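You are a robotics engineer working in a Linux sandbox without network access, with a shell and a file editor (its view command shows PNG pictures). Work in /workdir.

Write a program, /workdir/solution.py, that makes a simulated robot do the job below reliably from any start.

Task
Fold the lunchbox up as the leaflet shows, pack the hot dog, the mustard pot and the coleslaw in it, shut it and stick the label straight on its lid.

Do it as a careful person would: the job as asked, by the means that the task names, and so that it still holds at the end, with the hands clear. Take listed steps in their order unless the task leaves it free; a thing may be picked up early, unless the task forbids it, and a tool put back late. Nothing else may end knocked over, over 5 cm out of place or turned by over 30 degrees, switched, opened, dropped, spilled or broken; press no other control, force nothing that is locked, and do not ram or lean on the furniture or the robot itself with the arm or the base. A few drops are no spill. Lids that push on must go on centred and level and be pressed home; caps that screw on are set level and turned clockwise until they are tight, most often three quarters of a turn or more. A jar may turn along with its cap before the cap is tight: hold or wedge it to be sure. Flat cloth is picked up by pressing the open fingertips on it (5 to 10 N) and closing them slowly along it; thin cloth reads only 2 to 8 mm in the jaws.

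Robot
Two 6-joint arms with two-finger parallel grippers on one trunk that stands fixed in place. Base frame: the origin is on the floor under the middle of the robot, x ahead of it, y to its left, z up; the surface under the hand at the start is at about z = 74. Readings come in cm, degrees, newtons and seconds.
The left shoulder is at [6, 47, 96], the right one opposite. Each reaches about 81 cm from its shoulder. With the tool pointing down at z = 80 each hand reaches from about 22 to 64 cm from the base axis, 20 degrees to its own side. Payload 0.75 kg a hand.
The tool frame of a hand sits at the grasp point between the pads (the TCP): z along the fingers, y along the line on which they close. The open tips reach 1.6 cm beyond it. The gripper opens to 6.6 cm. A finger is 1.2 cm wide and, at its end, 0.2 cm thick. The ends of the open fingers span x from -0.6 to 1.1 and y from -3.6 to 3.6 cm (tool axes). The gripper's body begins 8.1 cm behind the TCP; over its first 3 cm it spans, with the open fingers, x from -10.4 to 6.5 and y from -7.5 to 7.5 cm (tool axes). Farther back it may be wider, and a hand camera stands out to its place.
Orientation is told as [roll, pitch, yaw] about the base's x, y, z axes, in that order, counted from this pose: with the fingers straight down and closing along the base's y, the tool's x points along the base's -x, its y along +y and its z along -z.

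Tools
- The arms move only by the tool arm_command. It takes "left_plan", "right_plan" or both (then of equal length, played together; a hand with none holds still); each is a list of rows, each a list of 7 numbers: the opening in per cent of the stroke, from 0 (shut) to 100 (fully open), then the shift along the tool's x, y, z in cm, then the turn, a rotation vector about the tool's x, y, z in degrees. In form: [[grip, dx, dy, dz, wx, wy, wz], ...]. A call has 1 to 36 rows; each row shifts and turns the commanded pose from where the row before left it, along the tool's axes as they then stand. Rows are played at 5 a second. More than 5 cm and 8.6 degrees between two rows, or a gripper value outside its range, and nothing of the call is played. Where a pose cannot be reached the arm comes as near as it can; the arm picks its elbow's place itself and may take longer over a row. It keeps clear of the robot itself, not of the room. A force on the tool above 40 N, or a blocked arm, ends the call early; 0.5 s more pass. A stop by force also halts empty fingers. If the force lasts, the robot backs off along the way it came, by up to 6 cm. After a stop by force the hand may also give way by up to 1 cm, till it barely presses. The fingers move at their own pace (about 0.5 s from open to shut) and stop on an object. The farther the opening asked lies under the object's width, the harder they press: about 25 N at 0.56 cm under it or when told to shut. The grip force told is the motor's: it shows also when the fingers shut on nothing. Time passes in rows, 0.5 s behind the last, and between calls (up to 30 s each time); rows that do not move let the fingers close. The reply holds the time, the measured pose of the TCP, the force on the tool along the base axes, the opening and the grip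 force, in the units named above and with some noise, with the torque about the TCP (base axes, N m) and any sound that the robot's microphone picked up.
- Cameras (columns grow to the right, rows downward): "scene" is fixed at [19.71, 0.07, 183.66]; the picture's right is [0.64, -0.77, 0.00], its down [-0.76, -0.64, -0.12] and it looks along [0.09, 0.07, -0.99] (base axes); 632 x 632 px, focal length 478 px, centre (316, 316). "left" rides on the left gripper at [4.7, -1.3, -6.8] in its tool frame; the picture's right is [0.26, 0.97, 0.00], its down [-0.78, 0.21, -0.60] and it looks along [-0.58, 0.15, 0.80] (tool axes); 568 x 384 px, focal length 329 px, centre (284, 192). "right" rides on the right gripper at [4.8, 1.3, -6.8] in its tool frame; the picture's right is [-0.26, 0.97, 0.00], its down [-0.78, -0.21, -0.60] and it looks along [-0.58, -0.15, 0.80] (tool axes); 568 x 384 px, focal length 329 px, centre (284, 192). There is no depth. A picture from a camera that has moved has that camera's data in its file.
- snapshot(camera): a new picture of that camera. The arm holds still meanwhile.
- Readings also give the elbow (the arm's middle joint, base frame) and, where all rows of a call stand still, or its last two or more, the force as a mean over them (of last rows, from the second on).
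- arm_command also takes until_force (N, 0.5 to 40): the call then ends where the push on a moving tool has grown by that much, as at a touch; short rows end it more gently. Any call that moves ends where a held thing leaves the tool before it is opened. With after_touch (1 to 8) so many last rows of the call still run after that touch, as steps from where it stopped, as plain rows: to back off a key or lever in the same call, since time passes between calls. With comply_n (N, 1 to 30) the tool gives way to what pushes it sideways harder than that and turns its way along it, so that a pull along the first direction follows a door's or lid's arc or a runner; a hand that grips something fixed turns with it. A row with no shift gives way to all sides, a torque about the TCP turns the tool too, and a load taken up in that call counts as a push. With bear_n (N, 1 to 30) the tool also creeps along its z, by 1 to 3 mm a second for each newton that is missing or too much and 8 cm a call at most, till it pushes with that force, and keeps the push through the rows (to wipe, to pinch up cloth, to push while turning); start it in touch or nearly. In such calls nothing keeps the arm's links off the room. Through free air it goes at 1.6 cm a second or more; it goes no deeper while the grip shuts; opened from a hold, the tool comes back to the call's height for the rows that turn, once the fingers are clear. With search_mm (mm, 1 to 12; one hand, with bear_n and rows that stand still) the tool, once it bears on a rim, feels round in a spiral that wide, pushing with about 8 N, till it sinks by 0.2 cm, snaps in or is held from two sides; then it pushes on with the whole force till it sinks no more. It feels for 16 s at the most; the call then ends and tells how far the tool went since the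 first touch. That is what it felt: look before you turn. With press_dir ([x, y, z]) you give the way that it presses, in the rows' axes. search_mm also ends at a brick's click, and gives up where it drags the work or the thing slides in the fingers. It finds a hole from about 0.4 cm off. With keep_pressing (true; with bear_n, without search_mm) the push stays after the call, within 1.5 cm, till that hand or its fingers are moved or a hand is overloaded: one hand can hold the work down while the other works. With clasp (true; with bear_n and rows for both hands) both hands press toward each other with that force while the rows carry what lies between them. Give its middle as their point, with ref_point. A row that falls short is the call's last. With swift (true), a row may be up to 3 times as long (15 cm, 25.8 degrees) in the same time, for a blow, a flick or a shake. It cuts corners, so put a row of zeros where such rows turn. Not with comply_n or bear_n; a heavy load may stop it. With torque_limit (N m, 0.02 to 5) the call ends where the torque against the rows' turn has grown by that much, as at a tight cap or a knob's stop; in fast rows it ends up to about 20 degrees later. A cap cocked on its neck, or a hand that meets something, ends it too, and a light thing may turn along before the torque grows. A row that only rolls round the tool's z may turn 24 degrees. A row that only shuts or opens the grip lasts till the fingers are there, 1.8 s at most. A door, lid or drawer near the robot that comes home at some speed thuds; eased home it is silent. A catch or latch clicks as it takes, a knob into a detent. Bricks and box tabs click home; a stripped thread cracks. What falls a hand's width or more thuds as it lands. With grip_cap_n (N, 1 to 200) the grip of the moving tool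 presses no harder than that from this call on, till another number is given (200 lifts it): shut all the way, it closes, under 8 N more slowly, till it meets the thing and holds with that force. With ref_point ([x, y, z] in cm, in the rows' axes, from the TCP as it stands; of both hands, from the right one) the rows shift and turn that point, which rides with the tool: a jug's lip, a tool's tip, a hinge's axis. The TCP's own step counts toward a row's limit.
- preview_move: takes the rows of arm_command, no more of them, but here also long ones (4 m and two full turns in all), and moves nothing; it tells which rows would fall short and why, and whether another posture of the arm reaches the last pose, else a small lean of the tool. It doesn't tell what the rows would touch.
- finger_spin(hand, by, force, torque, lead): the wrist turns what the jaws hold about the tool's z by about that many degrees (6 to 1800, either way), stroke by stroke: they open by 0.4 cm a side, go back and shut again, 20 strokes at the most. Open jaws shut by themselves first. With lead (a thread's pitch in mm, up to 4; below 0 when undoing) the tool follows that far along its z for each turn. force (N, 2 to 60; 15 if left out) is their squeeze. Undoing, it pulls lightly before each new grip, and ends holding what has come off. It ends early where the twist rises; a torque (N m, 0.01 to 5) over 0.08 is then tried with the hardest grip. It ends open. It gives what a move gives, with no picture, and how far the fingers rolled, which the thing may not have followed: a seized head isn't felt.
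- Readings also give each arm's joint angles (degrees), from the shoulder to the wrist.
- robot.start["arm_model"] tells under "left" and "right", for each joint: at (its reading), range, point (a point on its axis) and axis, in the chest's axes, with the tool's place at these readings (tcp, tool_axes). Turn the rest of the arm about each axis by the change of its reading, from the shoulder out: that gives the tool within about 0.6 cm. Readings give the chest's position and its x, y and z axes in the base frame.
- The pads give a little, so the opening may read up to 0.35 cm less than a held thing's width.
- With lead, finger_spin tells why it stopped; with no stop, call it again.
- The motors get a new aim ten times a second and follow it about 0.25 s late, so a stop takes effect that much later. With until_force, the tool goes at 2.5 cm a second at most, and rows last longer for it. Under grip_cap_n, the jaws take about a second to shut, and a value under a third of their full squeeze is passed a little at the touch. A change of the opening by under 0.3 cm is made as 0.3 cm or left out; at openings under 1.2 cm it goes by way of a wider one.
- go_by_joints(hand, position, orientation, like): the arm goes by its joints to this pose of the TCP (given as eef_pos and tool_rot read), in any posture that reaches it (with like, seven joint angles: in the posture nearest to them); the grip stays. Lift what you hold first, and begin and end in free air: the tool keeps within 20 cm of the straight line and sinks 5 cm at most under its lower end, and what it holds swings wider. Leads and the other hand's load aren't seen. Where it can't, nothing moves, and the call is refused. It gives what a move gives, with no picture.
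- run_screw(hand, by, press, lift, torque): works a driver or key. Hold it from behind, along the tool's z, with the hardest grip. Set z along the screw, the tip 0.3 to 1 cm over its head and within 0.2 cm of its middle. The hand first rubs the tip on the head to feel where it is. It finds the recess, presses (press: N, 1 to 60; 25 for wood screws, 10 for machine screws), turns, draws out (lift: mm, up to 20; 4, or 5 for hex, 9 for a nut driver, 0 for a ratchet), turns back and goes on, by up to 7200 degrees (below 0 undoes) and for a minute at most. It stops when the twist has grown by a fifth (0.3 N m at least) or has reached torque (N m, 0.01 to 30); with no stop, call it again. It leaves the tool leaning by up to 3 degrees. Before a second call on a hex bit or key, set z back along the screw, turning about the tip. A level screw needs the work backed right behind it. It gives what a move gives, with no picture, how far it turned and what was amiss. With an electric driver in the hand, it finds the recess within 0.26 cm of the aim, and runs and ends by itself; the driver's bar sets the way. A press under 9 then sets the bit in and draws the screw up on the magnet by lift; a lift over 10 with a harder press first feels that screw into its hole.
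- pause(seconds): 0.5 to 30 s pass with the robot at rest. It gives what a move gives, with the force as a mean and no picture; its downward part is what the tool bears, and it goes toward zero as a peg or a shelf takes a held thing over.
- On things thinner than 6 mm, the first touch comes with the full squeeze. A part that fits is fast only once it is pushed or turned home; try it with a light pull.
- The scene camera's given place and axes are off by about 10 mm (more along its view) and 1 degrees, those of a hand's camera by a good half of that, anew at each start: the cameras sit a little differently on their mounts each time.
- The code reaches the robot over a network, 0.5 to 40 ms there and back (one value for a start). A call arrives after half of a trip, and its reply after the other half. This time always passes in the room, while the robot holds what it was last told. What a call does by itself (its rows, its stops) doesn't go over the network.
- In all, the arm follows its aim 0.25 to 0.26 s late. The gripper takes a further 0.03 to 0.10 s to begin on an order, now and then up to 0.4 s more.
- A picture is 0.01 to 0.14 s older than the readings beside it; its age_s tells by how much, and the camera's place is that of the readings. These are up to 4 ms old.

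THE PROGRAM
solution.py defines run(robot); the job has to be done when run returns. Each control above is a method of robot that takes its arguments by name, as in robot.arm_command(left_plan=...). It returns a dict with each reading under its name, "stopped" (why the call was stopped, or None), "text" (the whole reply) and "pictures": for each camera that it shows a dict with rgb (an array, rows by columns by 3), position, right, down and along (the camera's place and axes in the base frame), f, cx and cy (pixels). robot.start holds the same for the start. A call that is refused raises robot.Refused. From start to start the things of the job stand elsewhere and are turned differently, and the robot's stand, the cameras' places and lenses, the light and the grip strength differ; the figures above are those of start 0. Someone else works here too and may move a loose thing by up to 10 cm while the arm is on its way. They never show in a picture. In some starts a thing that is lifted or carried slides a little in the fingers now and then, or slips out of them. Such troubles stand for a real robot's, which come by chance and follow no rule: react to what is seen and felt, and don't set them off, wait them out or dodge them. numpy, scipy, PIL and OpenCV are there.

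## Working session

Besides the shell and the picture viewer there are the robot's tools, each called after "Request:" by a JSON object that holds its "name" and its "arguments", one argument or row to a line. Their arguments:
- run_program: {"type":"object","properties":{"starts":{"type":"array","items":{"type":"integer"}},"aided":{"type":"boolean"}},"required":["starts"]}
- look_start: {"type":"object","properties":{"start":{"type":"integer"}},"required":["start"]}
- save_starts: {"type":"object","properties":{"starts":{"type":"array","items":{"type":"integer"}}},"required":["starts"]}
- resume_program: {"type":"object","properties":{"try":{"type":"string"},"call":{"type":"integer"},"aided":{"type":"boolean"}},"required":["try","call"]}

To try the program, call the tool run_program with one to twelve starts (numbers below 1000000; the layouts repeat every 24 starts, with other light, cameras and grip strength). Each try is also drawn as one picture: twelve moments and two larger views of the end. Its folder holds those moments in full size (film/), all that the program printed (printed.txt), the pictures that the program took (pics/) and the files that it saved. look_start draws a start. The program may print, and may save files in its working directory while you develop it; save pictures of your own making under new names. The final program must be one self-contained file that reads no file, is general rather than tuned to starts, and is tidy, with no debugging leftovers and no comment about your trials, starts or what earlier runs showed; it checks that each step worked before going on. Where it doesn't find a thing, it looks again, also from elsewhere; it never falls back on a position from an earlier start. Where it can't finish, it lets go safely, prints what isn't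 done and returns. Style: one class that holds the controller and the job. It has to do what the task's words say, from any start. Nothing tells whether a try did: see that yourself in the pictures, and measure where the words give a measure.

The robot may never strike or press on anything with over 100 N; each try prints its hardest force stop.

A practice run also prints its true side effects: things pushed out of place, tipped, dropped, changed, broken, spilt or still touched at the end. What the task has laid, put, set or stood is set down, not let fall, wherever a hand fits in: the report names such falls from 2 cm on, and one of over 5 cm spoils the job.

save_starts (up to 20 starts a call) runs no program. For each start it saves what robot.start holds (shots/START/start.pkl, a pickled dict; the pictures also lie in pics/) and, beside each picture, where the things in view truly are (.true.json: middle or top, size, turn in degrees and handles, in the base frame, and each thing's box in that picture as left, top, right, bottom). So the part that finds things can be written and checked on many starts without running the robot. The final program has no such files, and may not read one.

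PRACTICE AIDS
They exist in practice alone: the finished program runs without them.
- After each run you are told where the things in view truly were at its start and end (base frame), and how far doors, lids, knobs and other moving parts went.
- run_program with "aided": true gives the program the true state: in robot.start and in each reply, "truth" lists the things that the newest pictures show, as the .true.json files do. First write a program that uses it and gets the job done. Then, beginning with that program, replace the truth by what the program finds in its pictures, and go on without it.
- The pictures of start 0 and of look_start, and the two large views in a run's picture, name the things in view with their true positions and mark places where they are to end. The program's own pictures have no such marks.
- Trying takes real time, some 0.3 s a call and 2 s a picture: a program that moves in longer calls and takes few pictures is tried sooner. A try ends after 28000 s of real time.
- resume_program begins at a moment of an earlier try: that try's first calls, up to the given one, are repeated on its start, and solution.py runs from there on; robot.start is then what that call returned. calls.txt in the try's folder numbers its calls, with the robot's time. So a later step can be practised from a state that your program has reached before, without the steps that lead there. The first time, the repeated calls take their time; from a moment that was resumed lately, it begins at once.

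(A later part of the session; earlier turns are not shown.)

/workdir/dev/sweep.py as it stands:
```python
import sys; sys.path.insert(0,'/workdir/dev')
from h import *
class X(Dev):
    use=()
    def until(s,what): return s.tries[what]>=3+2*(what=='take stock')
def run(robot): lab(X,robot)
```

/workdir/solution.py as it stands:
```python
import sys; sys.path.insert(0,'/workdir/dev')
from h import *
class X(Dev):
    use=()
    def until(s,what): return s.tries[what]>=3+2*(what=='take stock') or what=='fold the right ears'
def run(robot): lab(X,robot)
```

Request:
{"name": "run_program", "arguments": {
  "starts": [130,128,98,129],
  "aided": true
}}

```text
start 130: the program ran to its end; ended at 280 s after 167 calls; force stops 0; side effects: none; picture: runs/157_start130/film.png
truly, at the start (base frame, cm): lunchbox middle [29.7, 15.2, 74.1], turned -62.0 degrees; hot dog middle [42.6, 34.9, 76.1], turned 15.0 degrees; lunchbox inside top [30.1, 15.4, 74.3], turned -62.0 degrees; mustard pot middle [54.3, 46.1, 75.3], turned 158.0 degrees; coleslaw middle [35.1, 45.8, 75.7], turned 1.0 degrees; label middle [42.5, -34.1, 81.5], turned -83.0 degrees; lunchbox right front ear middle [27.4, -0.6, 74.2], turned to -0.0 degrees (shut 90.0, open 0.0); lunchbox right outer wall middle [36.0, 3.3, 74.2], turned to -0.0 degrees (shut 90.0, open 0.0); lunchbox right wall top middle [37.6, 0.2, 74.2], turned to -0.0 degrees (shut 90.0, open 0.0); lunchbox right inner wall middle [39.2, -2.9, 74.2], turned to -0.0 degrees (shut 90.0, open 0.0); lunchbox front wall middle [21.3, 10.8, 74.1], turned to 0.0 degrees (shut 90.0, open 0.0); lunchbox right back ear middle [44.0, 8.2, 74.1], turned to 0.0 degrees (shut 90.0, open 0.0); lunchbox back wall middle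 [38.2, 19.7, 74.1], turned to -0.0 degrees (shut 90.0, open 0.0); lunchbox right lid wing middle [52.0, 13.9, 74.1], turned to 0.0 degrees (shut 90.0, open 0.0); lunchbox left outer wall middle [23.4, 27.1, 74.2], turned to 0.0 degrees (shut 90.0, open 0.0); lunchbox left lid wing middle [41.2, 34.3, 74.1], turned to -0.0 degrees (shut 90.0, open 0.0)
truly, at the end (base frame, cm): lunchbox middle [41.2, 7.1, 74.1], turned -101.0 degrees; hot dog middle [31.5, 46.1, 75.8], turned -1.0 degrees; lunchbox inside top [41.6, 7.0, 74.3], turned -101.0 degrees; mustard pot middle [54.3, 46.1, 75.3], turned 158.0 degrees; coleslaw middle [45.3, 46.1, 75.7], turned 1.0 degrees; label middle [42.5, -34.1, 81.5], turned -83.0 degrees; lunchbox left lid wing middle [49.8, 17.1, 86.8], turned to 9.6 degrees (shut 90.0, open 0.0); lunchbox tuck flap middle [48.2, 5.7, 95.7], turned to 0.1 degrees (shut 90.0, open 0.0); lunchbox left front ear middle [36.7, 21.0, 77.1], turned to -10.3 degrees (shut 90.0, open 0.0); lunchbox lid middle [48.0, 5.7, 86.7], turned to 1.2 degrees (shut 90.0, open 0.0); lunchbox right lid wing middle [45.7, -5.6, 86.8], turned to 0.3 degrees (shut 90.0, open 0.0); lunchbox front wall middle [34.7, 8.3, 77.3], turned to 86.9 degrees (shut 90.0, open 0.0); lunchbox left outer wall middle [43.8, 20.3, 74.1], turned to -0.0 degrees (shut 90.0, open 0.0); lunchbox left wall top middle [44.5, 23.7, 74.2], turned to 0.2 degrees (shut 90.0, open 0.0); lunchbox left back ear middle [50.9, 18.1, 77.1], turned to -16.4 degrees (shut 90.0, open 0.0); lunchbox left inner wall middle [45.1, 27.1, 74.2], turned to -0.0 degrees (shut 90.0, open 0.0)
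truly, parts that move: lunchbox right front ear turns from 90 (shut) to 0 (open) degrees: -0 at the start, -25.6 to 1.4 on the way, -10.3 at the end; lunchbox right outer wall turns from 90 (shut) to 0 (open) degrees: -0 at the start, -0 to 3.6 on the way, -0 at the end; lunchbox right wall top turns from 90 (shut) to 0 (open) degrees: -0 at the start, -0 to 0.5 on the way, 0.5 at the end; lunchbox right inner wall turns from 90 (shut) to 0 (open) degrees: -0 at the start, -0 to -0 on the way, -0 at the end; lunchbox front wall turns from 90 (shut) to 0 (open) degrees: 0 at the start, 0 to 147.2 on the way, 86.9 at the end; lunchbox right back ear turns from 90 (shut) to 0 (open) degrees: 0 at the start, -32.6 to 1.4 on the way, -16.3 at the end; lunchbox back wall turns from 90 (shut) to 0 (open) degrees: -0 at the start, -0.1 to 149.1 on the way, 87.1 at the end; lunchbox right lid wing turns from 90 (shut) to 0 (open) degrees: 0 at the start, 0 to 0.3 on the way, 0.3 at the end

start 128: the program ran to its end; ended at 293 s after 183 calls; force stops 0; side effects: none; picture: runs/157_start128/film.png
truly, at the start (base frame, cm): lunchbox middle [32.1, 5.8, 74.1], turned -73.0 degrees; hot dog middle [33.8, 42.2, 75.8], turned 40.0 degrees; lunchbox inside top [32.5, 5.9, 74.3], turned -73.0 degrees; mustard pot middle [58.5, 41.4, 75.3], turned 151.0 degrees; coleslaw middle [47.9, 34.2, 75.7], turned -7.0 degrees; label middle [33.4, -28.8, 81.5], turned -122.0 degrees; lunchbox right outer wall middle [35.9, -7.2, 74.1], turned to 0.0 degrees (shut 90.0, open 0.0); lunchbox right wall top middle [36.9, -10.5, 74.1], turned to 0.0 degrees (shut 90.0, open 0.0); lunchbox right back ear middle [44.8, -3.9, 74.1], turned to 0.0 degrees (shut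 90.0, open 0.0); lunchbox back wall middle [41.2, 8.5, 74.1], turned to -0.0 degrees (shut 90.0, open 0.0); lunchbox right front ear middle [26.7, -9.2, 74.1], turned to -0.0 degrees (shut 90.0, open 0.0); lunchbox right inner wall middle [37.9, -13.8, 74.1], turned to 0.0 degrees (shut 90.0, open 0.0); lunchbox front wall middle [22.9, 3.0, 74.1], turned to 0.0 degrees (shut 90.0, open 0.0); lunchbox right lid wing middle [53.7, 0.2, 74.1], turned to 0.0 degrees (shut 90.0, open 0.0); lunchbox lid middle [50.2, 11.2, 74.1], turned to -0.0 degrees (shut 90.0, open 0.0); lunchbox left back ear middle [37.4, 20.8, 74.1], turned to 0.0 degrees (shut 90.0, open 0.0)
truly, at the end (base frame, cm): lunchbox middle [40.4, 7.2, 74.1], turned -99.0 degrees; hot dog middle [34.0, 46.2, 75.8], turned 0.0 degrees; lunchbox inside top [40.8, 7.1, 74.3], turned -99.0 degrees; mustard pot middle [58.6, 46.2, 75.3], turned 151.0 degrees; coleslaw middle [48.1, 46.2, 75.7], turned -7.0 degrees; label middle [33.4, -28.8, 81.5], turned -122.0 degrees; lunchbox left lid wing middle [48.7, 17.5, 86.8], turned to 8.5 degrees (shut 90.0, open 0.0); lunchbox tuck flap middle [47.5, 6.0, 95.7], turned to 0.1 degrees (shut 90.0, open 0.0); lunchbox left front ear middle [35.5, 20.9, 77.1], turned to -9.0 degrees (shut 90.0, open 0.0); lunchbox lid middle [47.2, 6.1, 86.7], turned to 1.2 degrees (shut 90.0, open 0.0); lunchbox right lid wing middle [45.4, -5.3, 86.8], turned to 0.3 degrees (shut 90.0, open 0.0); lunchbox left outer wall middle [42.6, 20.5, 74.2], turned to 0.0 degrees (shut 90.0, open 0.0); lunchbox front wall middle [33.9, 8.2, 77.3], turned to 86.4 degrees (shut 90.0, open 0.0); lunchbox left wall top middle [43.1, 23.9, 74.2], turned to 0.2 degrees (shut 90.0, open 0.0);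 lunchbox left back ear middle [49.8, 18.5, 77.1], turned to -19.5 degrees (shut 90.0, open 0.0); lunchbox left inner wall middle [43.7, 27.3, 74.2], turned to -0.0 degrees (shut 90.0, open 0.0)
truly, parts that move: lunchbox right outer wall turns from 90 (shut) to 0 (open) degrees: 0 at the start, 0 to 4.2 on the way, -0 at the end; lunchbox right wall top turns from 90 (shut) to 0 (open) degrees: 0 at the start, 0 to 0.2 on the way, 0.2 at the end; lunchbox right back ear turns from 90 (shut) to 0 (open) degrees: 0 at the start, -38.6 to 1.4 on the way, -19.5 at the end; lunchbox back wall turns from 90 (shut) to 0 (open) degrees: -0 at the start, -0.1 to 150.5 on the way, 87.1 at the end; lunchbox right front ear turns from 90 (shut) to 0 (open) degrees: -0 at the start, -23.4 to 1.4 on the way, -9 at the end; lunchbox right inner wall turns from 90 (shut) to 0 (open) degrees: 0 at the start, 0 to 0 on the way, 0 at the end; lunchbox front wall turns from 90 (shut) to 0 (open) degrees: 0 at the start, 0 to 146.4 on the way, 86.4 at the end; lunchbox right lid wing turns from 90 (shut) to 0 (open) degrees: 0 at the start, 0 to 0.3 on the way, 0.3 at the end

start 98: the program ran to its end; ended at 300 s after 183 calls; force stops 0; side effects: none; picture: runs/157_start98/film.png
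truly, at the start (base frame, cm): lunchbox middle [27.9, 9.6, 74.1], turned -116.0 degrees; hot dog middle [50.2, 36.2, 75.8], turned 175.0 degrees; lunchbox inside top [28.3, 9.4, 74.3], turned -116.0 degrees; mustard pot middle [50.7, 27.6, 75.3], turned -15.0 degrees; coleslaw middle [30.4, 42.5, 75.7], turned 15.0 degrees; label middle [34.7, -28.6, 81.5], turned -126.0 degrees; lunchbox right outer wall middle [21.9, -2.5, 74.1], turned to 0.0 degrees (shut 90.0, open 0.0); lunchbox right back ear middle [30.6, -6.1, 74.1], turned to 0.0 degrees (shut 90.0, open 0.0); lunchbox back wall middle [36.5, 5.3, 74.1], turned to -0.0 degrees (shut 90.0, open 0.0); lunchbox right wall top middle [20.4, -5.6, 74.1], turned to 0.0 degrees (shut 90.0, open 0.0); lunchbox right inner wall middle [18.8, -8.7, 74.1], turned to 0.0 degrees (shut 90.0, open 0.0); lunchbox front wall middle [19.4, 13.8, 74.1], turned to 0.0 degrees (shut 90.0, open 0.0); lunchbox right lid wing middle [39.9, -9.3, 74.1], turned to 0.0 degrees (shut 90.0, open 0.0); lunchbox lid middle [44.9, 1.1, 74.1], turned to -0.0 degrees (shut 90.0, open 0.0); lunchbox left back ear middle [42.1, 16.9, 74.1], turned to 0.0 degrees (shut 90.0, open 0.0); lunchbox left outer wall middle [33.9, 21.7, 74.1], turned to 0.0 degrees (shut 90.0, open 0.0)
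truly, at the end (base frame, cm): lunchbox middle [39.8, 7.4, 74.1], turned -99.0 degrees; hot dog middle [43.9, 46.3, 75.8], turned 179.0 degrees; lunchbox inside top [40.2, 7.3, 74.3], turned -99.0 degrees; mustard pot middle [58.6, 45.9, 75.3], turned -15.0 degrees; coleslaw middle [30.4, 46.2, 75.7], turned 15.0 degrees; label middle [34.7, -28.6, 81.5], turned -126.0 degrees; lunchbox left lid wing middle [47.9, 17.7, 86.8], turned to 8.6 degrees (shut 90.0, open 0.0); lunchbox tuck flap middle [46.5, 6.3, 95.7], turned to 0.1 degrees (shut 90.0, open 0.0); lunchbox left front ear middle [34.9, 21.2, 77.1], turned to -9.9 degrees (shut 90.0, open 0.0); lunchbox lid middle [46.4, 6.3, 86.7], turned to 1.3 degrees (shut 90.0, open 0.0); lunchbox left outer wall middle [42.0, 20.7, 74.1], turned to -0.0 degrees (shut 90.0, open 0.0); lunchbox right lid wing middle [44.5, -5.1, 86.8], turned to 0.3 degrees (shut 90.0, open 0.0); lunchbox left wall top middle [42.5, 24.1, 74.2], turned to 0.1 degrees (shut 90.0, open 0.0); lunchbox left back ear middle [49.2, 18.7, 77.1], turned to -19.2 degrees (shut 90.0, open 0.0); lunchbox front wall middle [33.3, 8.4, 77.3], turned to 86.7 degrees (shut 90.0, open 0.0); lunchbox left inner wall middle [43.1, 27.5, 74.2], turned to -0.0 degrees (shut 90.0, open 0.0)
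truly, parts that move: lunchbox right outer wall turns from 90 (shut) to 0 (open) degrees: 0 at the start, 0 to 2.1 on the way, 0 at the end; lunchbox right back ear turns from 90 (shut) to 0 (open) degrees: 0 at the start, -37.6 to 1.4 on the way, -19.2 at the end; lunchbox back wall turns from 90 (shut) to 0 (open) degrees: -0 at the start, -0.1 to 150.2 on the way, 88.1 at the end; lunchbox right wall top turns from 90 (shut) to 0 (open) degrees: 0 at the start, 0 to 0.6 on the way, 0.5 at the end; lunchbox right inner wall turns from 90 (shut) to 0 (open) degrees: 0 at the start, 0 to 0 on the way, 0 at the end; lunchbox front wall turns from 90 (shut) to 0 (open) degrees: 0 at the start, 0 to 146.9 on the way, 86.7 at the end; lunchbox right lid wing turns from 90 (shut) to 0 (open) degrees: 0 at the start, 0 to 0.3 on the way, 0.3 at the end; lunchbox lid turns from 90 (shut) to 0 (open) degrees: -0 at the start, -1 to 14.7 on the way, 1.3 at the end

start 129: the program ran to its end; ended at 294 s after 167 calls; force stops 0; side effects: none; picture: runs/157_start129/film.png
truly, at the start (base frame, cm): lunchbox middle [26.6, 25.8, 74.2], turned -107.0 degrees; hot dog middle [30.6, 52.0, 76.0], turned -82.0 degrees; lunchbox inside top [27.0, 25.7, 74.3], turned -107.0 degrees; mustard pot middle [47.1, 52.2, 75.3], turned 165.0 degrees; coleslaw middle [58.3, 38.2, 75.7], turned -162.0 degrees; label middle [29.4, -25.2, 81.5], turned -94.0 degrees; lunchbox right back ear middle [32.0, 10.8, 74.2], turned to -0.0 degrees (shut 90.0, open 0.0); lunchbox right inner wall middle [20.8, 6.2, 74.2], turned to -0.0 degrees (shut 90.0, open 0.0); lunchbox right wall top middle [21.8, 9.5, 74.2], turned to -0.0 degrees (shut 90.0, open 0.0); lunchbox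 right outer wall middle [22.8, 12.9, 74.2], turned to 0.0 degrees (shut 90.0, open 0.0); lunchbox right lid wing middle [41.6, 9.3, 74.2], turned to 0.0 degrees (shut 90.0, open 0.0); lunchbox left inner wall middle [32.5, 45.4, 74.1], turned to -0.0 degrees (shut 90.0, open 0.0); lunchbox left wall top middle [31.5, 42.1, 74.2], turned to -0.0 degrees (shut 90.0, open 0.0); lunchbox left back ear middle [39.3, 35.4, 74.2], turned to 0.0 degrees (shut 90.0, open 0.0); lunchbox left outer wall middle [30.5, 38.7, 74.2], turned to 0.0 degrees (shut 90.0, open 0.0); lunchbox back wall middle [35.8, 23.1, 74.2], turned to -0.0 degrees (shut 90.0, open 0.0)
truly, at the end (base frame, cm): lunchbox middle [40.9, 9.7, 74.1], turned -103.0 degrees; hot dog middle [55.8, 49.8, 75.8], turned 0.0 degrees; lunchbox inside top [41.3, 9.6, 74.3], turned -103.0 degrees; mustard pot middle [41.7, 49.7, 75.3], turned 166.0 degrees; coleslaw middle [33.9, 46.5, 75.7], turned -162.0 degrees; label middle [29.4, -25.2, 81.5], turned -94.0 degrees; lunchbox left lid wing middle [50.1, 19.4, 86.8], turned to 11.2 degrees (shut 90.0, open 0.0); lunchbox tuck flap middle [48.4, 7.9, 95.7], turned to 0.2 degrees (shut 90.0, open 0.0); lunchbox left front ear middle [36.8, 23.8, 77.1], turned to -12.1 degrees (shut 90.0, open 0.0); lunchbox lid middle [47.9, 8.0, 86.7], turned to 2.0 degrees (shut 90.0, open 0.0); lunchbox front wall middle [34.5, 11.2, 77.3], turned to 87.6 degrees (shut 90.0, open 0.0); lunchbox right lid wing middle [45.3, -3.2, 86.8], turned to 0.2 degrees (shut 90.0, open 0.0); lunchbox left outer wall middle [44.0, 22.8, 74.2], turned to 0.0 degrees (shut 90.0, open 0.0); lunchbox left wall top middle [44.7, 26.2, 74.2], turned to 0.4 degrees (shut 90.0, open 0.0); lunchbox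 left back ear middle [51.1, 20.4, 77.1], turned to -16.4 degrees (shut 90.0, open 0.0); lunchbox left inner wall middle [45.5, 29.6, 74.2], turned to -0.0 degrees (shut 90.0, open 0.0)
truly, parts that move: lunchbox right back ear turns from 90 (shut) to 0 (open) degrees: -0 at the start, -32.8 to 1.4 on the way, -16.4 at the end; lunchbox right inner wall turns from 90 (shut) to 0 (open) degrees: -0 at the start, -0 to -0 on the way, 0 at the end; lunchbox right wall top turns from 90 (shut) to 0 (open) degrees: -0 at the start, -0 to 0.8 on the way, 0.7 at the end; lunchbox right outer wall turns from 90 (shut) to 0 (open) degrees: 0 at the start, 0 to 3 on the way, -0 at the end; lunchbox right lid wing turns from 90 (shut) to 0 (open) degrees: 0 at the start, 0 to 0.3 on the way, 0.2 at the end; lunchbox left inner wall turns from 90 (shut) to 0 (open) degrees: -0 at the start, -0 to -0 on the way, -0 at the end; lunchbox left wall top turns from 90 (shut) to 0 (open) degrees: -0 at the start, -0 to 0.5 on the way, 0.4 at the end; lunchbox left back ear turns from 90 (shut) to 0 (open) degrees: 0 at the start, -33 to 0.2 on the way, -16.4 at the end
```

```bash
cd /workdir; for s in 130 128 98 129; do echo == $s; awk '/raise the back wall/{p=1} p' runs/157_start$s/out.txt | grep -E '^\* fit|^##|While' | cut -c1-150; done
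```

```text
== 130
## [102] 123s raise the back wall
* fit[111] q0.40 true(30.5 6.6 1.7) err(-0.0 0.1 -0.5) lW=3
* fit[118] q0.39 true(30.5 6.6 1.7) err(-0.0 0.1 -0.5) lW=20
* fit[132] q0.34 true(40.3 6.8 -3.8) err(0.1 0.2 -0.2) 
* fit[142] q0.28 true(39.4 6.6 -8.3) err(-0.3 0.1 -0.2) 
* fit[153] q0.36 true(39.7 7.0 -9.9) err(-0.2 0.2 -0.1) lBE=-16 lW=10 rBE=-16 rW=0 B=88 F=24
## [153] 242s raise the front wall
* fit[167] q0.40 true(40.1 7.0 -10.5) err(-0.2 -0.1 0.2) F=87 lFE=-10(+7) B=87
## [167] 280s fold the right ears
## end [167] 280s real 380s
== 128
## [118] 140s raise the back wall
* fit[127] q0.40 true(30.4 6.6 1.1) err(0.1 0.2 -0.3) lW=7
* fit[134] q0.39 true(30.4 6.6 0.6) err(0.1 0.0 0.2) lW=22
* fit[148] q0.31 true(40.2 6.9 -4.0) err(0.0 0.1 -0.3) 
* fit[158] q0.36 true(39.6 6.9 -8.0) err(-0.1 0.1 0.2) 
* fit[169] q0.42 true(39.8 7.1 -8.2) err(-0.0 0.1 -0.6) lBE=-20 lW=8 rBE=-20 rW=0 B=88 F=23
## [169] 256s raise the front wall
* fit[183] q0.44 true(40.3 7.2 -9.2) err(-0.0 -0.1 0.1) F=86 lFE=-9 B=87
## [183] 293s fold the right ears
## end [183] 293s real 400s
== 98
## [118] 145s raise the back wall
* fit[127] q0.41 true(30.1 6.6 -2.0) err(0.0 -0.2 0.5) lW=4
* fit[134] q0.41 true(30.1 6.6 -2.0) err(0.0 -0.2 0.5) lW=21
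* fit[148] q0.24 true(40.7 7.3 -4.9) err(0.1 -0.2 0.6) 
* fit[158] q0.30 true(39.9 7.4 -9.1) err(0.0 0.0 0.5) 
* fit[169] q0.34 true(39.7 7.4 -9.1) err(-0.1 0.1 -0.1) lBE=-19 lW=9 rBE=-19 rW=0(+4) B=88 F=23
## [169] 262s raise the front wall
* fit[183] q0.42 true(40.0 7.5 -9.5) err(-0.3 -0.1 -0.0) F=87 lFE=-10 B=88
## [183] 300s fold the right ears
## end [183] 300s real 391s
== 129
## [102] 137s raise the back wall
* fit[111] q0.34 true(30.6 7.7 -2.4) err(-0.2 -0.1 -0.3) lW=3
* fit[118] q0.33 true(30.6 7.7 -2.9) err(-0.1 -0.1 0.2) lW=22
* fit[132] q0.20 true(40.6 9.5 -4.6) err(0.0 -0.3 -0.9) 
* fit[142] q0.18 true(40.1 9.5 -11.9) err(-0.2 -0.1 0.9) 
* fit[153] q0.33 true(39.8 9.4 -11.4) err(-0.0 -0.3 0.1) lW=11 rBE=-16 rW=0 B=86 F=22(-4)
## [153] 256s raise the front wall
* fit[167] q0.37 true(40.6 9.3 -13.7) err(-0.2 -0.3 -0.1) F=88 B=85 lFE=-12
## [167] 294s fold the right ears
## end [167] 294s real 396s
```

```bash
cd /workdir; cp src/final.py dev/good157.py; cp dev/sweep.py solution.py; awk 'length>120' src/p?.py; wc -l src/final.py; df -h /workdir | tail -1
```

```text
1972 src/final.py
/dev/vda        252G   14G   68G  17% /
```

Request:
{"name": "run_program", "arguments": {
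  "starts": [132,133,134,135,136,137,138,139,140,141,142,143],
  "aided": true
}}

```text
start 132: the program ran to its end; ended at 1002 s after 557 calls; force stops 0; side effects: none; picture: runs/158_start132/film.png
truly, at the start (base frame, cm): lunchbox middle [28.7, 6.3, 74.1], turned -84.0 degrees; hot dog middle [27.1, 40.9, 75.8], turned 69.0 degrees; lunchbox inside top [29.1, 6.3, 74.3], turned -84.0 degrees; mustard pot middle [56.1, 29.2, 75.3], turned -51.0 degrees; coleslaw middle [43.0, 29.4, 75.7], turned -177.0 degrees; label middle [45.4, -36.0, 81.5], turned -54.0 degrees; lunchbox right back ear middle [39.5, -5.5, 74.1], turned to 0.0 degrees (shut 90.0, open 0.0); lunchbox right outer wall middle [30.2, -7.1, 74.1], turned to 0.0 degrees (shut 90.0, open 0.0); lunchbox back wall middle [38.2, 7.3, 74.1], turned to -0.0 degrees (shut 90.0, open 0.0); lunchbox right wall top middle [30.6, -10.6, 74.1], turned to 0.0 degrees (shut 90.0, open 0.0); lunchbox right lid wing middle [48.9, -3.1, 74.1], turned to 0.0 degrees (shut 90.0, open 0.0); lunchbox right inner wall middle [31.0, -14.0, 74.1], turned to 0.0 degrees (shut 90.0, open 0.0); lunchbox lid middle [47.6, 8.4, 74.1], turned to -0.0 degrees (shut 90.0, open 0.0); lunchbox left back ear middle [36.7, 20.1, 74.1], turned to 0.0 degrees (shut 90.0, open 0.0); lunchbox left lid wing middle [46.4, 19.8, 74.1], turned to 0.0 degrees (shut 90.0, open 0.0); lunchbox right front ear middle [20.8, -7.5, 74.1], turned to -0.0 degrees (shut 90.0, open 0.0)
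truly, at the end (base frame, cm): lunchbox middle [37.8, 6.2, 74.1], turned -89.0 degrees; label middle [37.8, 4.3, 80.4], turned -89.0 degrees; pink runner stone middle [35.0, -56.0, 74.9], turned -90.0 degrees; label feeder middle [47.5, -34.4, 77.7], turned -54.0 degrees; crank arm middle [43.1, -60.7, 76.8], turned -90.0 degrees; grey bed stone middle [35.0, -65.0, 74.9], turned -90.0 degrees; lunchbox left wall top middle [37.6, 16.2, 80.5], turned to 81.8 degrees (shut 90.0, open 0.0); mill bridge middle [48.5, -61.5, 76.4], turned -90.0 degrees; parts rest middle [46.5, -61.5, 74.8], turned -90.0 degrees; lunchbox left outer wall middle [37.6, 16.5, 77.3], turned to 89.6 degrees (shut 90.0, open 0.0); lunchbox left inner wall middle [37.6, 15.8, 77.4], turned to 97.5 degrees (shut 90.0, open 0.0); lunchbox left lid wing middle [37.6, 15.3, 77.9], turned to 93.1 degrees (shut 90.0, open 0.0); lunchbox lid middle [37.9, 6.2, 80.2], turned to 91.5 degrees (shut 90.0, open 0.0); lunchbox front wall middle [31.3, 6.1, 77.3], turned to 89.3 degrees (shut 90.0, open 0.0); lunchbox tuck flap middle [31.7, 6.1, 77.2], turned to 88.1 degrees (shut 90.0, open 0.0)
truly, parts that move: lunchbox right back ear turns from 90 (shut) to 0 (open) degrees: 0 at the start, -40.5 to 150.5 on the way, 89.6 at the end; lunchbox right outer wall turns from 90 (shut) to 0 (open) degrees: 0 at the start, 0 to 90.4 on the way, 89.6 at the end; lunchbox back wall turns from 90 (shut) to 0 (open) degrees: -0 at the start, -0.1 to 151 on the way, 90.7 at the end; lunchbox right wall top turns from 90 (shut) to 0 (open) degrees: 0 at the start, 0 to 99.6 on the way, 94.2 at the end; lunchbox right lid wing turns from 90 (shut) to 0 (open) degrees: 0 at the start, -6.4 to 154.8 on the way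, 91.5 at the end; lunchbox right inner wall turns from 90 (shut) to 0 (open) degrees: 0 at the start, -0.1 to 107.5 on the way, 85.1 at the end; lunchbox lid turns from 90 (shut) to 0 (open) degrees: -0 at the start, -4.9 to 91.5 on the way, 91.5 at the end; lunchbox left back ear turns from 90 (shut) to 0 (open) degrees: 0 at the start, -40.6 to 150.3 on the way, 89.6 at the end

start 133: the program ran to its end; ended at 917 s after 500 calls; force stops 0; side effects: none; picture: runs/158_start133/film.png
truly, at the start (base frame, cm): lunchbox middle [31.5, 4.3, 74.1], turned -112.0 degrees; hot dog middle [35.8, 41.4, 75.8], turned 69.0 degrees; lunchbox inside top [31.9, 4.1, 74.3], turned -112.0 degrees; mustard pot middle [57.2, 36.7, 75.3], turned -11.0 degrees; coleslaw middle [48.4, 29.8, 75.7], turned 4.0 degrees; label middle [33.5, -29.1, 81.5], turned -66.0 degrees; lunchbox right back ear middle [35.5, -11.1, 74.1], turned to 0.0 degrees (shut 90.0, open 0.0); lunchbox back wall middle [40.4, 0.7, 74.1], turned to -0.0 degrees (shut 90.0, open 0.0); lunchbox right outer wall middle [26.5, -8.3, 74.1], turned to 0.0 degrees (shut 90.0, open 0.0); lunchbox right wall top middle [25.2, -11.5, 74.1], turned to 0.0 degrees (shut 90.0, open 0.0); lunchbox right lid wing middle [44.9, -13.5, 74.1], turned to 0.0 degrees (shut 90.0, open 0.0); lunchbox lid middle [49.1, -2.7, 74.1], turned to -0.0 degrees (shut 90.0, open 0.0); lunchbox right inner wall middle [23.9, -14.7, 74.1], turned to 0.0 degrees (shut 90.0, open 0.0); lunchbox left inner wall middle [39.0, 23.3, 74.1], turned to 0.0 degrees (shut 90.0, open 0.0); lunchbox right front ear middle [18.0, -4.2, 74.1], turned to -0.0 degrees (shut 90.0, open 0.0); lunchbox front wall middle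 [22.6, 7.8, 74.1], turned to 0.0 degrees (shut 90.0, open 0.0)
truly, at the end (base frame, cm): lunchbox middle [37.3, 6.6, 74.1], turned -90.0 degrees; label middle [37.3, 4.4, 80.4], turned -91.0 degrees; thumb nut middle [25.0, -54.5, 74.8], turned 180.0 degrees; label feeder middle [35.9, -28.0, 77.7], turned -66.0 degrees; pink runner stone middle [35.0, -56.0, 74.9], turned -90.0 degrees; thumb nut middle [25.0, -60.5, 74.8], turned 180.0 degrees; crank arm middle [43.1, -60.7, 76.8], turned -90.0 degrees; grey bed stone middle [35.0, -65.0, 74.9], turned -90.0 degrees; catch cup middle [26.0, -68.0, 76.7], turned -90.0 degrees; lunchbox left wall top middle [37.2, 16.6, 80.5], turned to 83.1 degrees (shut 90.0, open 0.0); mill bridge middle [48.5, -61.5, 76.4], turned -90.0 degrees; parts rest middle [46.5, -61.5, 74.8], turned -90.0 degrees; lunchbox left outer wall middle [37.2, 16.9, 77.3], turned to 89.6 degrees (shut 90.0, open 0.0); lunchbox left inner wall middle [37.2, 16.2, 77.4], turned to 96.2 degrees (shut 90.0, open 0.0); lunchbox left lid wing middle [37.3, 15.7, 77.9], turned to 92.4 degrees (shut 90.0, open 0.0); lunchbox lid middle [37.4, 6.6, 80.2], turned to 91.5 degrees (shut 90.0, open 0.0)
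truly, parts that move: lunchbox right back ear turns from 90 (shut) to 0 (open) degrees: 0 at the start, -37.1 to 147.6 on the way, 89.6 at the end; lunchbox back wall turns from 90 (shut) to 0 (open) degrees: -0 at the start, -0 to 150.1 on the way, 90.7 at the end; lunchbox right outer wall turns from 90 (shut) to 0 (open) degrees: 0 at the start, 0 to 90.4 on the way, 89.6 at the end; lunchbox right wall top turns from 90 (shut) to 0 (open) degrees: 0 at the start, 0 to 98.3 on the way, 90.5 at the end; lunchbox right lid wing turns from 90 (shut) to 0 (open) degrees: 0 at the start, -12.2 to 154 on the way, 91.6 at the end; lunchbox lid turns from 90 (shut) to 0 (open) degrees: -0 at the start, -4.7 to 91.5 on the way, 91.5 at the end; lunchbox right inner wall turns from 90 (shut) to 0 (open) degrees: 0 at the start, -0.1 to 110.1 on the way, 88.8 at the end; lunchbox left inner wall turns from 90 (shut) to 0 (open) degrees: 0 at the start, 0 to 110.3 on the way, 96.2 at the end

start 134: the program ran to its end; ended at 889 s after 478 calls; force stops 0; side effects: none; picture: runs/158_start134/film.png
truly, at the start (base frame, cm): lunchbox middle [25.2, 5.8, 74.1], turned -87.0 degrees; hot dog middle [36.4, 40.1, 75.8], turned -82.0 degrees; lunchbox inside top [25.6, 5.9, 74.3], turned -87.0 degrees; mustard pot middle [46.4, 46.5, 75.3], turned -58.0 degrees; coleslaw middle [50.8, 29.3, 75.7], turned 95.0 degrees; label middle [43.5, -25.8, 81.5], turned -85.0 degrees; lunchbox right outer wall middle [25.8, -7.6, 74.1], turned to 0.0 degrees (shut 90.0, open 0.0); lunchbox right back ear middle [35.2, -6.6, 74.1], turned to 0.0 degrees (shut 90.0, open 0.0); lunchbox left inner wall middle [24.2, 26.2, 74.1], turned to 0.0 degrees (shut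 90.0, open 0.0); lunchbox right wall top middle [26.0, -11.1, 74.1], turned to 0.0 degrees (shut 90.0, open 0.0); lunchbox back wall middle [34.7, 6.3, 74.1], turned to -0.0 degrees (shut 90.0, open 0.0); lunchbox right inner wall middle [26.1, -14.6, 74.1], turned to 0.0 degrees (shut 90.0, open 0.0); lunchbox left wall top middle [24.4, 22.8, 74.1], turned to 0.0 degrees (shut 90.0, open 0.0); lunchbox right front ear middle [16.4, -7.5, 74.1], turned to -0.0 degrees (shut 90.0, open 0.0); lunchbox left back ear middle [34.0, 19.1, 74.1], turned to 0.0 degrees (shut 90.0, open 0.0); lunchbox front wall middle [15.7, 5.4, 74.1], turned to 0.0 degrees (shut 90.0, open 0.0)
truly, at the end (base frame, cm): label middle [37.7, 3.6, 80.4], turned -90.0 degrees; pink runner stone middle [35.0, -56.0, 74.9], turned -90.0 degrees; crank arm middle [43.1, -60.7, 76.8], turned -90.0 degrees; grey bed stone middle [35.0, -65.0, 74.9], turned -90.0 degrees; label feeder middle [46.1, -25.6, 77.7], turned -85.0 degrees; catch cup middle [26.0, -68.0, 76.7], turned -90.0 degrees; mill bridge middle [48.5, -61.5, 76.4], turned -90.0 degrees; parts rest middle [46.5, -61.5, 74.8], turned -90.0 degrees; lunchbox left wall top middle [38.1, 15.6, 80.5], turned to 81.8 degrees (shut 90.0, open 0.0); lunchbox left outer wall middle [38.1, 16.0, 77.3], turned to 89.6 degrees (shut 90.0, open 0.0); lunchbox left inner wall middle [38.1, 15.3, 77.4], turned to 97.5 degrees (shut 90.0, open 0.0); lunchbox left lid wing middle [38.2, 14.7, 77.9], turned to 92.1 degrees (shut 90.0, open 0.0); lunchbox lid middle [38.1, 5.6, 80.2], turned to 91.5 degrees (shut 90.0, open 0.0); lunchbox front wall middle [31.5, 5.7, 77.3], turned to 89.3 degrees (shut 90.0, open 0.0); lunchbox tuck flap middle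 [31.9, 5.7, 77.2], turned to 88.1 degrees (shut 90.0, open 0.0)
truly, parts that move: lunchbox right outer wall turns from 90 (shut) to 0 (open) degrees: 0 at the start, 0 to 90.4 on the way, 89.6 at the end; lunchbox right back ear turns from 90 (shut) to 0 (open) degrees: 0 at the start, -34.3 to 149.3 on the way, 89.6 at the end; lunchbox left inner wall turns from 90 (shut) to 0 (open) degrees: 0 at the start, 0 to 109.9 on the way, 97.5 at the end; lunchbox right wall top turns from 90 (shut) to 0 (open) degrees: 0 at the start, 0 to 99.6 on the way, 93.9 at the end; lunchbox back wall turns from 90 (shut) to 0 (open) degrees: -0 at the start, -0.1 to 149.5 on the way, 90.7 at the end; lunchbox right inner wall turns from 90 (shut) to 0 (open) degrees: 0 at the start, 0 to 109.6 on the way, 85.4 at the end; lunchbox left wall top turns from 90 (shut) to 0 (open) degrees: 0 at the start, 0 to 99.3 on the way, 81.8 at the end; lunchbox right front ear turns from 90 (shut) to 0 (open) degrees: -0 at the start, -27 to 148.6 on the way, 89.6 at the end

start 135: the program ran to its end; ended at 935 s after 517 calls; force stops 0; side effects: none; picture: runs/158_start135/film.png
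truly, at the start (base frame, cm): lunchbox middle [29.8, 9.7, 74.1], turned -56.0 degrees; hot dog middle [26.7, 40.1, 75.8], turned -116.0 degrees; lunchbox inside top [30.1, 9.9, 74.3], turned -56.0 degrees; mustard pot middle [48.3, 29.7, 75.6], turned -90.0 degrees; coleslaw middle [44.7, 42.7, 75.7], turned 111.0 degrees; label middle [27.6, -27.0, 81.5], turned -103.0 degrees; lunchbox right front ear middle [29.2, -6.2, 74.1], turned to -0.0 degrees (shut 90.0, open 0.0); lunchbox front wall middle [21.9, 4.4, 74.1], turned to 0.0 degrees (shut 90.0, open 0.0); lunchbox right outer wall middle [37.4, -1.5, 74.1], turned to -0.0 degrees (shut 90.0, open 0.0); lunchbox right wall top middle [39.3, -4.3, 74.1], turned to -0.0 degrees (shut 90.0, open 0.0); lunchbox right inner wall middle [41.3, -7.2, 74.2], turned to -0.0 degrees (shut 90.0, open 0.0); lunchbox right back ear middle [44.8, 4.4, 74.2], turned to 0.0 degrees (shut 90.0, open 0.0); lunchbox back wall middle [37.7, 15.1, 74.1], turned to 0.0 degrees (shut 90.0, open 0.0); lunchbox left outer wall middle [22.2, 20.9, 74.1], turned to 0.0 degrees (shut 90.0, open 0.0); lunchbox left wall top middle [20.2, 23.8, 74.2], turned to -0.0 degrees (shut 90.0, open 0.0); lunchbox left back ear middle [30.3, 25.6, 74.1], turned to 0.0 degrees (shut 90.0, open 0.0)
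truly, at the end (base frame, cm): label middle [38.9, 4.1, 80.4], turned -90.0 degrees; label feeder middle [30.1, -27.5, 77.7], turned -103.0 degrees; pink runner stone middle [35.0, -56.0, 74.9], turned -90.0 degrees; crank arm middle [43.1, -60.7, 76.8], turned -90.0 degrees; grey bed stone middle [35.0, -65.0, 74.9], turned -90.0 degrees; mill bridge middle [48.5, -61.5, 76.4], turned -90.0 degrees; parts rest middle [46.5, -61.5, 74.8], turned -90.0 degrees; lunchbox left wall top middle [38.9, 16.2, 80.5], turned to 81.9 degrees (shut 90.0, open 0.0); lunchbox left outer wall middle [38.9, 16.6, 77.3], turned to 89.6 degrees (shut 90.0, open 0.0); lunchbox left inner wall middle [38.9, 15.9, 77.4], turned to 97.4 degrees (shut 90.0, open 0.0); lunchbox left lid wing middle [39.0, 15.3, 77.9], turned to 91.9 degrees (shut 90.0, open 0.0); lunchbox lid middle [38.9, 6.2, 80.2], turned to 91.5 degrees (shut 90.0, open 0.0); lunchbox front wall middle [32.4, 6.3, 77.3], turned to 89.4 degrees (shut 90.0, open 0.0); lunchbox tuck flap middle [32.7, 6.3, 77.2], turned to 88.1 degrees (shut 90.0, open 0.0)
truly, parts that move: lunchbox right front ear turns from 90 (shut) to 0 (open) degrees: -0 at the start, -26 to 148.9 on the way, 89.6 at the end; lunchbox front wall turns from 90 (shut) to 0 (open) degrees: 0 at the start, 0 to 147.3 on the way, 89.4 at the end; lunchbox right outer wall turns from 90 (shut) to 0 (open) degrees: -0 at the start, -0 to 90.4 on the way, 89.6 at the end; lunchbox right wall top turns from 90 (shut) to 0 (open) degrees: -0 at the start, -0 to 99.5 on the way, 93.7 at the end; lunchbox right inner wall turns from 90 (shut) to 0 (open) degrees: -0 at the start, -0 to 109.3 on the way, 85.6 at the end; lunchbox right back ear turns from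 90 (shut) to 0 (open) degrees: 0 at the start, -32.9 to 150.9 on the way, 89.6 at the end; lunchbox back wall turns from 90 (shut) to 0 (open) degrees: 0 at the start, -0.1 to 149.2 on the way, 90.6 at the end; lunchbox left outer wall turns from 90 (shut) to 0 (open) degrees: 0 at the start, 0 to 90.4 on the way, 89.6 at the end

start 136: the program ran to its end; ended at 930 s after 525 calls; force stops 0; side effects: none; picture: runs/158_start136/film.png
truly, at the start (base frame, cm): lunchbox middle [33.1, 5.2, 74.1], turned -57.0 degrees; hot dog middle [34.5, 36.4, 75.8], turned -6.0 degrees; lunchbox inside top [33.4, 5.4, 74.3], turned -57.0 degrees; mustard pot middle [47.0, 40.4, 75.3], turned 85.0 degrees; coleslaw middle [56.0, 36.5, 75.7], turned -40.0 degrees; label middle [35.9, -30.5, 81.5], turned -123.0 degrees; lunchbox front wall middle [25.1, 0.0, 74.1], turned to 0.0 degrees (shut 90.0, open 0.0); lunchbox left lid wing middle [42.6, 25.3, 74.1], turned to 0.0 degrees (shut 90.0, open 0.0); lunchbox left back ear middle [33.9, 21.1, 74.1], turned to 0.0 degrees (shut 90.0, open 0.0); lunchbox right front ear middle [32.3, -10.7, 74.1], turned to -0.0 degrees (shut 90.0, open 0.0); lunchbox right outer wall middle [40.5, -6.1, 74.1], turned to 0.0 degrees (shut 90.0, open 0.0); lunchbox left inner wall middle [21.8, 22.2, 74.1], turned to 0.0 degrees (shut 90.0, open 0.0); lunchbox left wall top middle [23.7, 19.4, 74.1], turned to 0.0 degrees (shut 90.0, open 0.0); lunchbox right wall top middle [42.4, -9.0, 74.1], turned to 0.0 degrees (shut 90.0, open 0.0); lunchbox left outer wall middle [25.6, 16.5, 74.1], turned to 0.0 degrees (shut 90.0, open 0.0); lunchbox left front ear middle [18.1, 10.7, 74.1], turned to -0.0 degrees (shut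 90.0, open 0.0)
truly, at the end (base frame, cm): label middle [37.6, 3.7, 80.4], turned -91.0 degrees; label feeder middle [38.0, -31.9, 77.7], turned -123.0 degrees; thumb nut middle [25.0, -54.5, 74.8], turned 180.0 degrees; pink runner stone middle [35.0, -56.0, 74.9], turned -90.0 degrees; thumb nut middle [25.0, -60.5, 74.8], turned 180.0 degrees; crank arm middle [43.1, -60.7, 76.8], turned -90.0 degrees; grey bed stone middle [35.0, -65.0, 74.9], turned -90.0 degrees; catch cup middle [26.0, -68.0, 76.7], turned -90.0 degrees; mill bridge middle [48.5, -61.5, 76.4], turned -90.0 degrees; lunchbox left wall top middle [38.0, 15.7, 80.5], turned to 81.8 degrees (shut 90.0, open 0.0); parts rest middle [46.5, -61.5, 74.8], turned -90.0 degrees; lunchbox left outer wall middle [38.0, 16.0, 77.3], turned to 89.6 degrees (shut 90.0, open 0.0); lunchbox left inner wall middle [38.0, 15.3, 77.4], turned to 97.4 degrees (shut 90.0, open 0.0); lunchbox left lid wing middle [38.0, 14.8, 77.9], turned to 92.0 degrees (shut 90.0, open 0.0); lunchbox lid middle [38.0, 5.7, 80.2], turned to 91.4 degrees (shut 90.0, open 0.0); lunchbox front wall middle [31.4, 5.8, 77.3], turned to 89.4 degrees (shut 90.0, open 0.0)
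truly, parts that move: lunchbox front wall turns from 90 (shut) to 0 (open) degrees: 0 at the start, 0 to 147.9 on the way, 89.4 at the end; lunchbox left lid wing turns from 90 (shut) to 0 (open) degrees: 0 at the start, -27.5 to 154.4 on the way, 92 at the end; lunchbox left back ear turns from 90 (shut) to 0 (open) degrees: 0 at the start, -35.1 to 148.3 on the way, 89.6 at the end; lunchbox right front ear turns from 90 (shut) to 0 (open) degrees: -0 at the start, -27.8 to 151.6 on the way, 89.6 at the end; lunchbox right outer wall turns from 90 (shut) to 0 (open) degrees: 0 at the start, 0 to 90.4 on the way, 89.6 at the end; lunchbox left inner wall turns from 90 (shut) to 0 (open) degrees: 0 at the start, 0 to 110 on the way, 97.4 at the end; lunchbox left wall top turns from 90 (shut) to 0 (open) degrees: 0 at the start, 0 to 99.2 on the way, 81.8 at the end; lunchbox right wall top turns from 90 (shut) to 0 (open) degrees: 0 at the start, 0 to 99.4 on the way, 93.5 at the end

start 137: the program ran to its end; ended at 917 s after 501 calls; force stops 0; side effects: none; picture: runs/158_start137/film.png
truly, at the start (base frame, cm): lunchbox middle [33.1, 7.6, 74.2], turned -115.0 degrees; hot dog middle [35.5, 35.6, 75.9], turned 152.0 degrees; lunchbox inside top [33.4, 7.4, 74.3], turned -115.0 degrees; mustard pot middle [60.4, 29.5, 75.3], turned -81.0 degrees; coleslaw middle [50.0, 45.8, 75.7], turned -71.0 degrees; label middle [43.9, -35.9, 81.5], turned -54.0 degrees; lunchbox left inner wall middle [41.7, 26.1, 74.1], turned to -0.0 degrees (shut 90.0, open 0.0); lunchbox left front ear middle [29.9, 23.2, 74.1], turned to -0.0 degrees (shut 90.0, open 0.0); lunchbox left wall top middle [40.2, 23.0, 74.2], turned to -0.0 degrees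 (shut 90.0, open 0.0); lunchbox left outer wall middle [38.7, 19.9, 74.2], turned to 0.0 degrees (shut 90.0, open 0.0); lunchbox right back ear middle [36.2, -8.0, 74.2], turned to -0.0 degrees (shut 90.0, open 0.0); lunchbox right outer wall middle [27.4, -4.6, 74.2], turned to -0.0 degrees (shut 90.0, open 0.0); lunchbox back wall middle [41.7, 3.6, 74.2], turned to -0.0 degrees (shut 90.0, open 0.0); lunchbox right wall top middle [25.9, -7.8, 74.2], turned to -0.0 degrees (shut 90.0, open 0.0); lunchbox right lid wing middle [45.5, -10.9, 74.1], turned to 0.0 degrees (shut 90.0, open 0.0); lunchbox right inner wall middle [24.5, -10.9, 74.2], turned to -0.0 degrees (shut 90.0, open 0.0)
truly, at the end (base frame, cm): label middle [38.3, 4.0, 80.4], turned -91.0 degrees; thumb nut middle [25.0, -54.5, 74.8], turned 180.0 degrees; pink runner stone middle [35.0, -56.0, 74.9], turned -90.0 degrees; label feeder middle [46.0, -34.4, 77.7], turned -54.0 degrees; crank arm middle [43.1, -60.7, 76.8], turned -90.0 degrees; grey bed stone middle [35.0, -65.0, 74.9], turned -90.0 degrees; mill bridge middle [48.5, -61.5, 76.4], turned -90.0 degrees; parts rest middle [46.5, -61.5, 74.8], turned -90.0 degrees; lunchbox left wall top middle [38.6, 15.7, 80.5], turned to 82.1 degrees (shut 90.0, open 0.0); lunchbox left outer wall middle [38.6, 16.0, 77.3], turned to 89.6 degrees (shut 90.0, open 0.0); lunchbox left inner wall middle [38.6, 15.3, 77.4], turned to 97.2 degrees (shut 90.0, open 0.0); lunchbox left lid wing middle [38.6, 14.8, 77.9], turned to 91.4 degrees (shut 90.0, open 0.0); lunchbox lid middle [38.5, 5.7, 80.2], turned to 91.4 degrees (shut 90.0, open 0.0); lunchbox front wall middle [32.0, 5.8, 77.3], turned to 89.3 degrees (shut 90.0, open 0.0); lunchbox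 tuck flap middle [32.3, 5.8, 77.2], turned to 88.1 degrees (shut 90.0, open 0.0); lunchbox right wall top middle [38.2, -4.3, 80.5], turned to 90.0 degrees (shut 90.0, open 0.0)
truly, parts that move: lunchbox left inner wall turns from 90 (shut) to 0 (open) degrees: -0 at the start, -0 to 110.2 on the way, 97.2 at the end; lunchbox left front ear turns from 90 (shut) to 0 (open) degrees: -0 at the start, -23.1 to 150.4 on the way, 89.6 at the end; lunchbox left wall top turns from 90 (shut) to 0 (open) degrees: -0 at the start, -0 to 99.1 on the way, 82.1 at the end; lunchbox left outer wall turns from 90 (shut) to 0 (open) degrees: 0 at the start, 0 to 90.4 on the way, 89.6 at the end; lunchbox right back ear turns from 90 (shut) to 0 (open) degrees: -0 at the start, -31.5 to 146.1 on the way, 89.6 at the end; lunchbox right outer wall turns from 90 (shut) to 0 (open) degrees: -0 at the start, -0 to 90.4 on the way, 89.6 at the end; lunchbox back wall turns from 90 (shut) to 0 (open) degrees: -0 at the start, -0.1 to 148.9 on the way, 90.7 at the end; lunchbox right wall top turns from 90 (shut) to 0 (open) degrees: -0 at the start, -0 to 99.6 on the way, 90 at the end

start 138: the program ran to its end; ended at 931 s after 508 calls; force stops 0; side effects: none; picture: runs/158_start138/film.png
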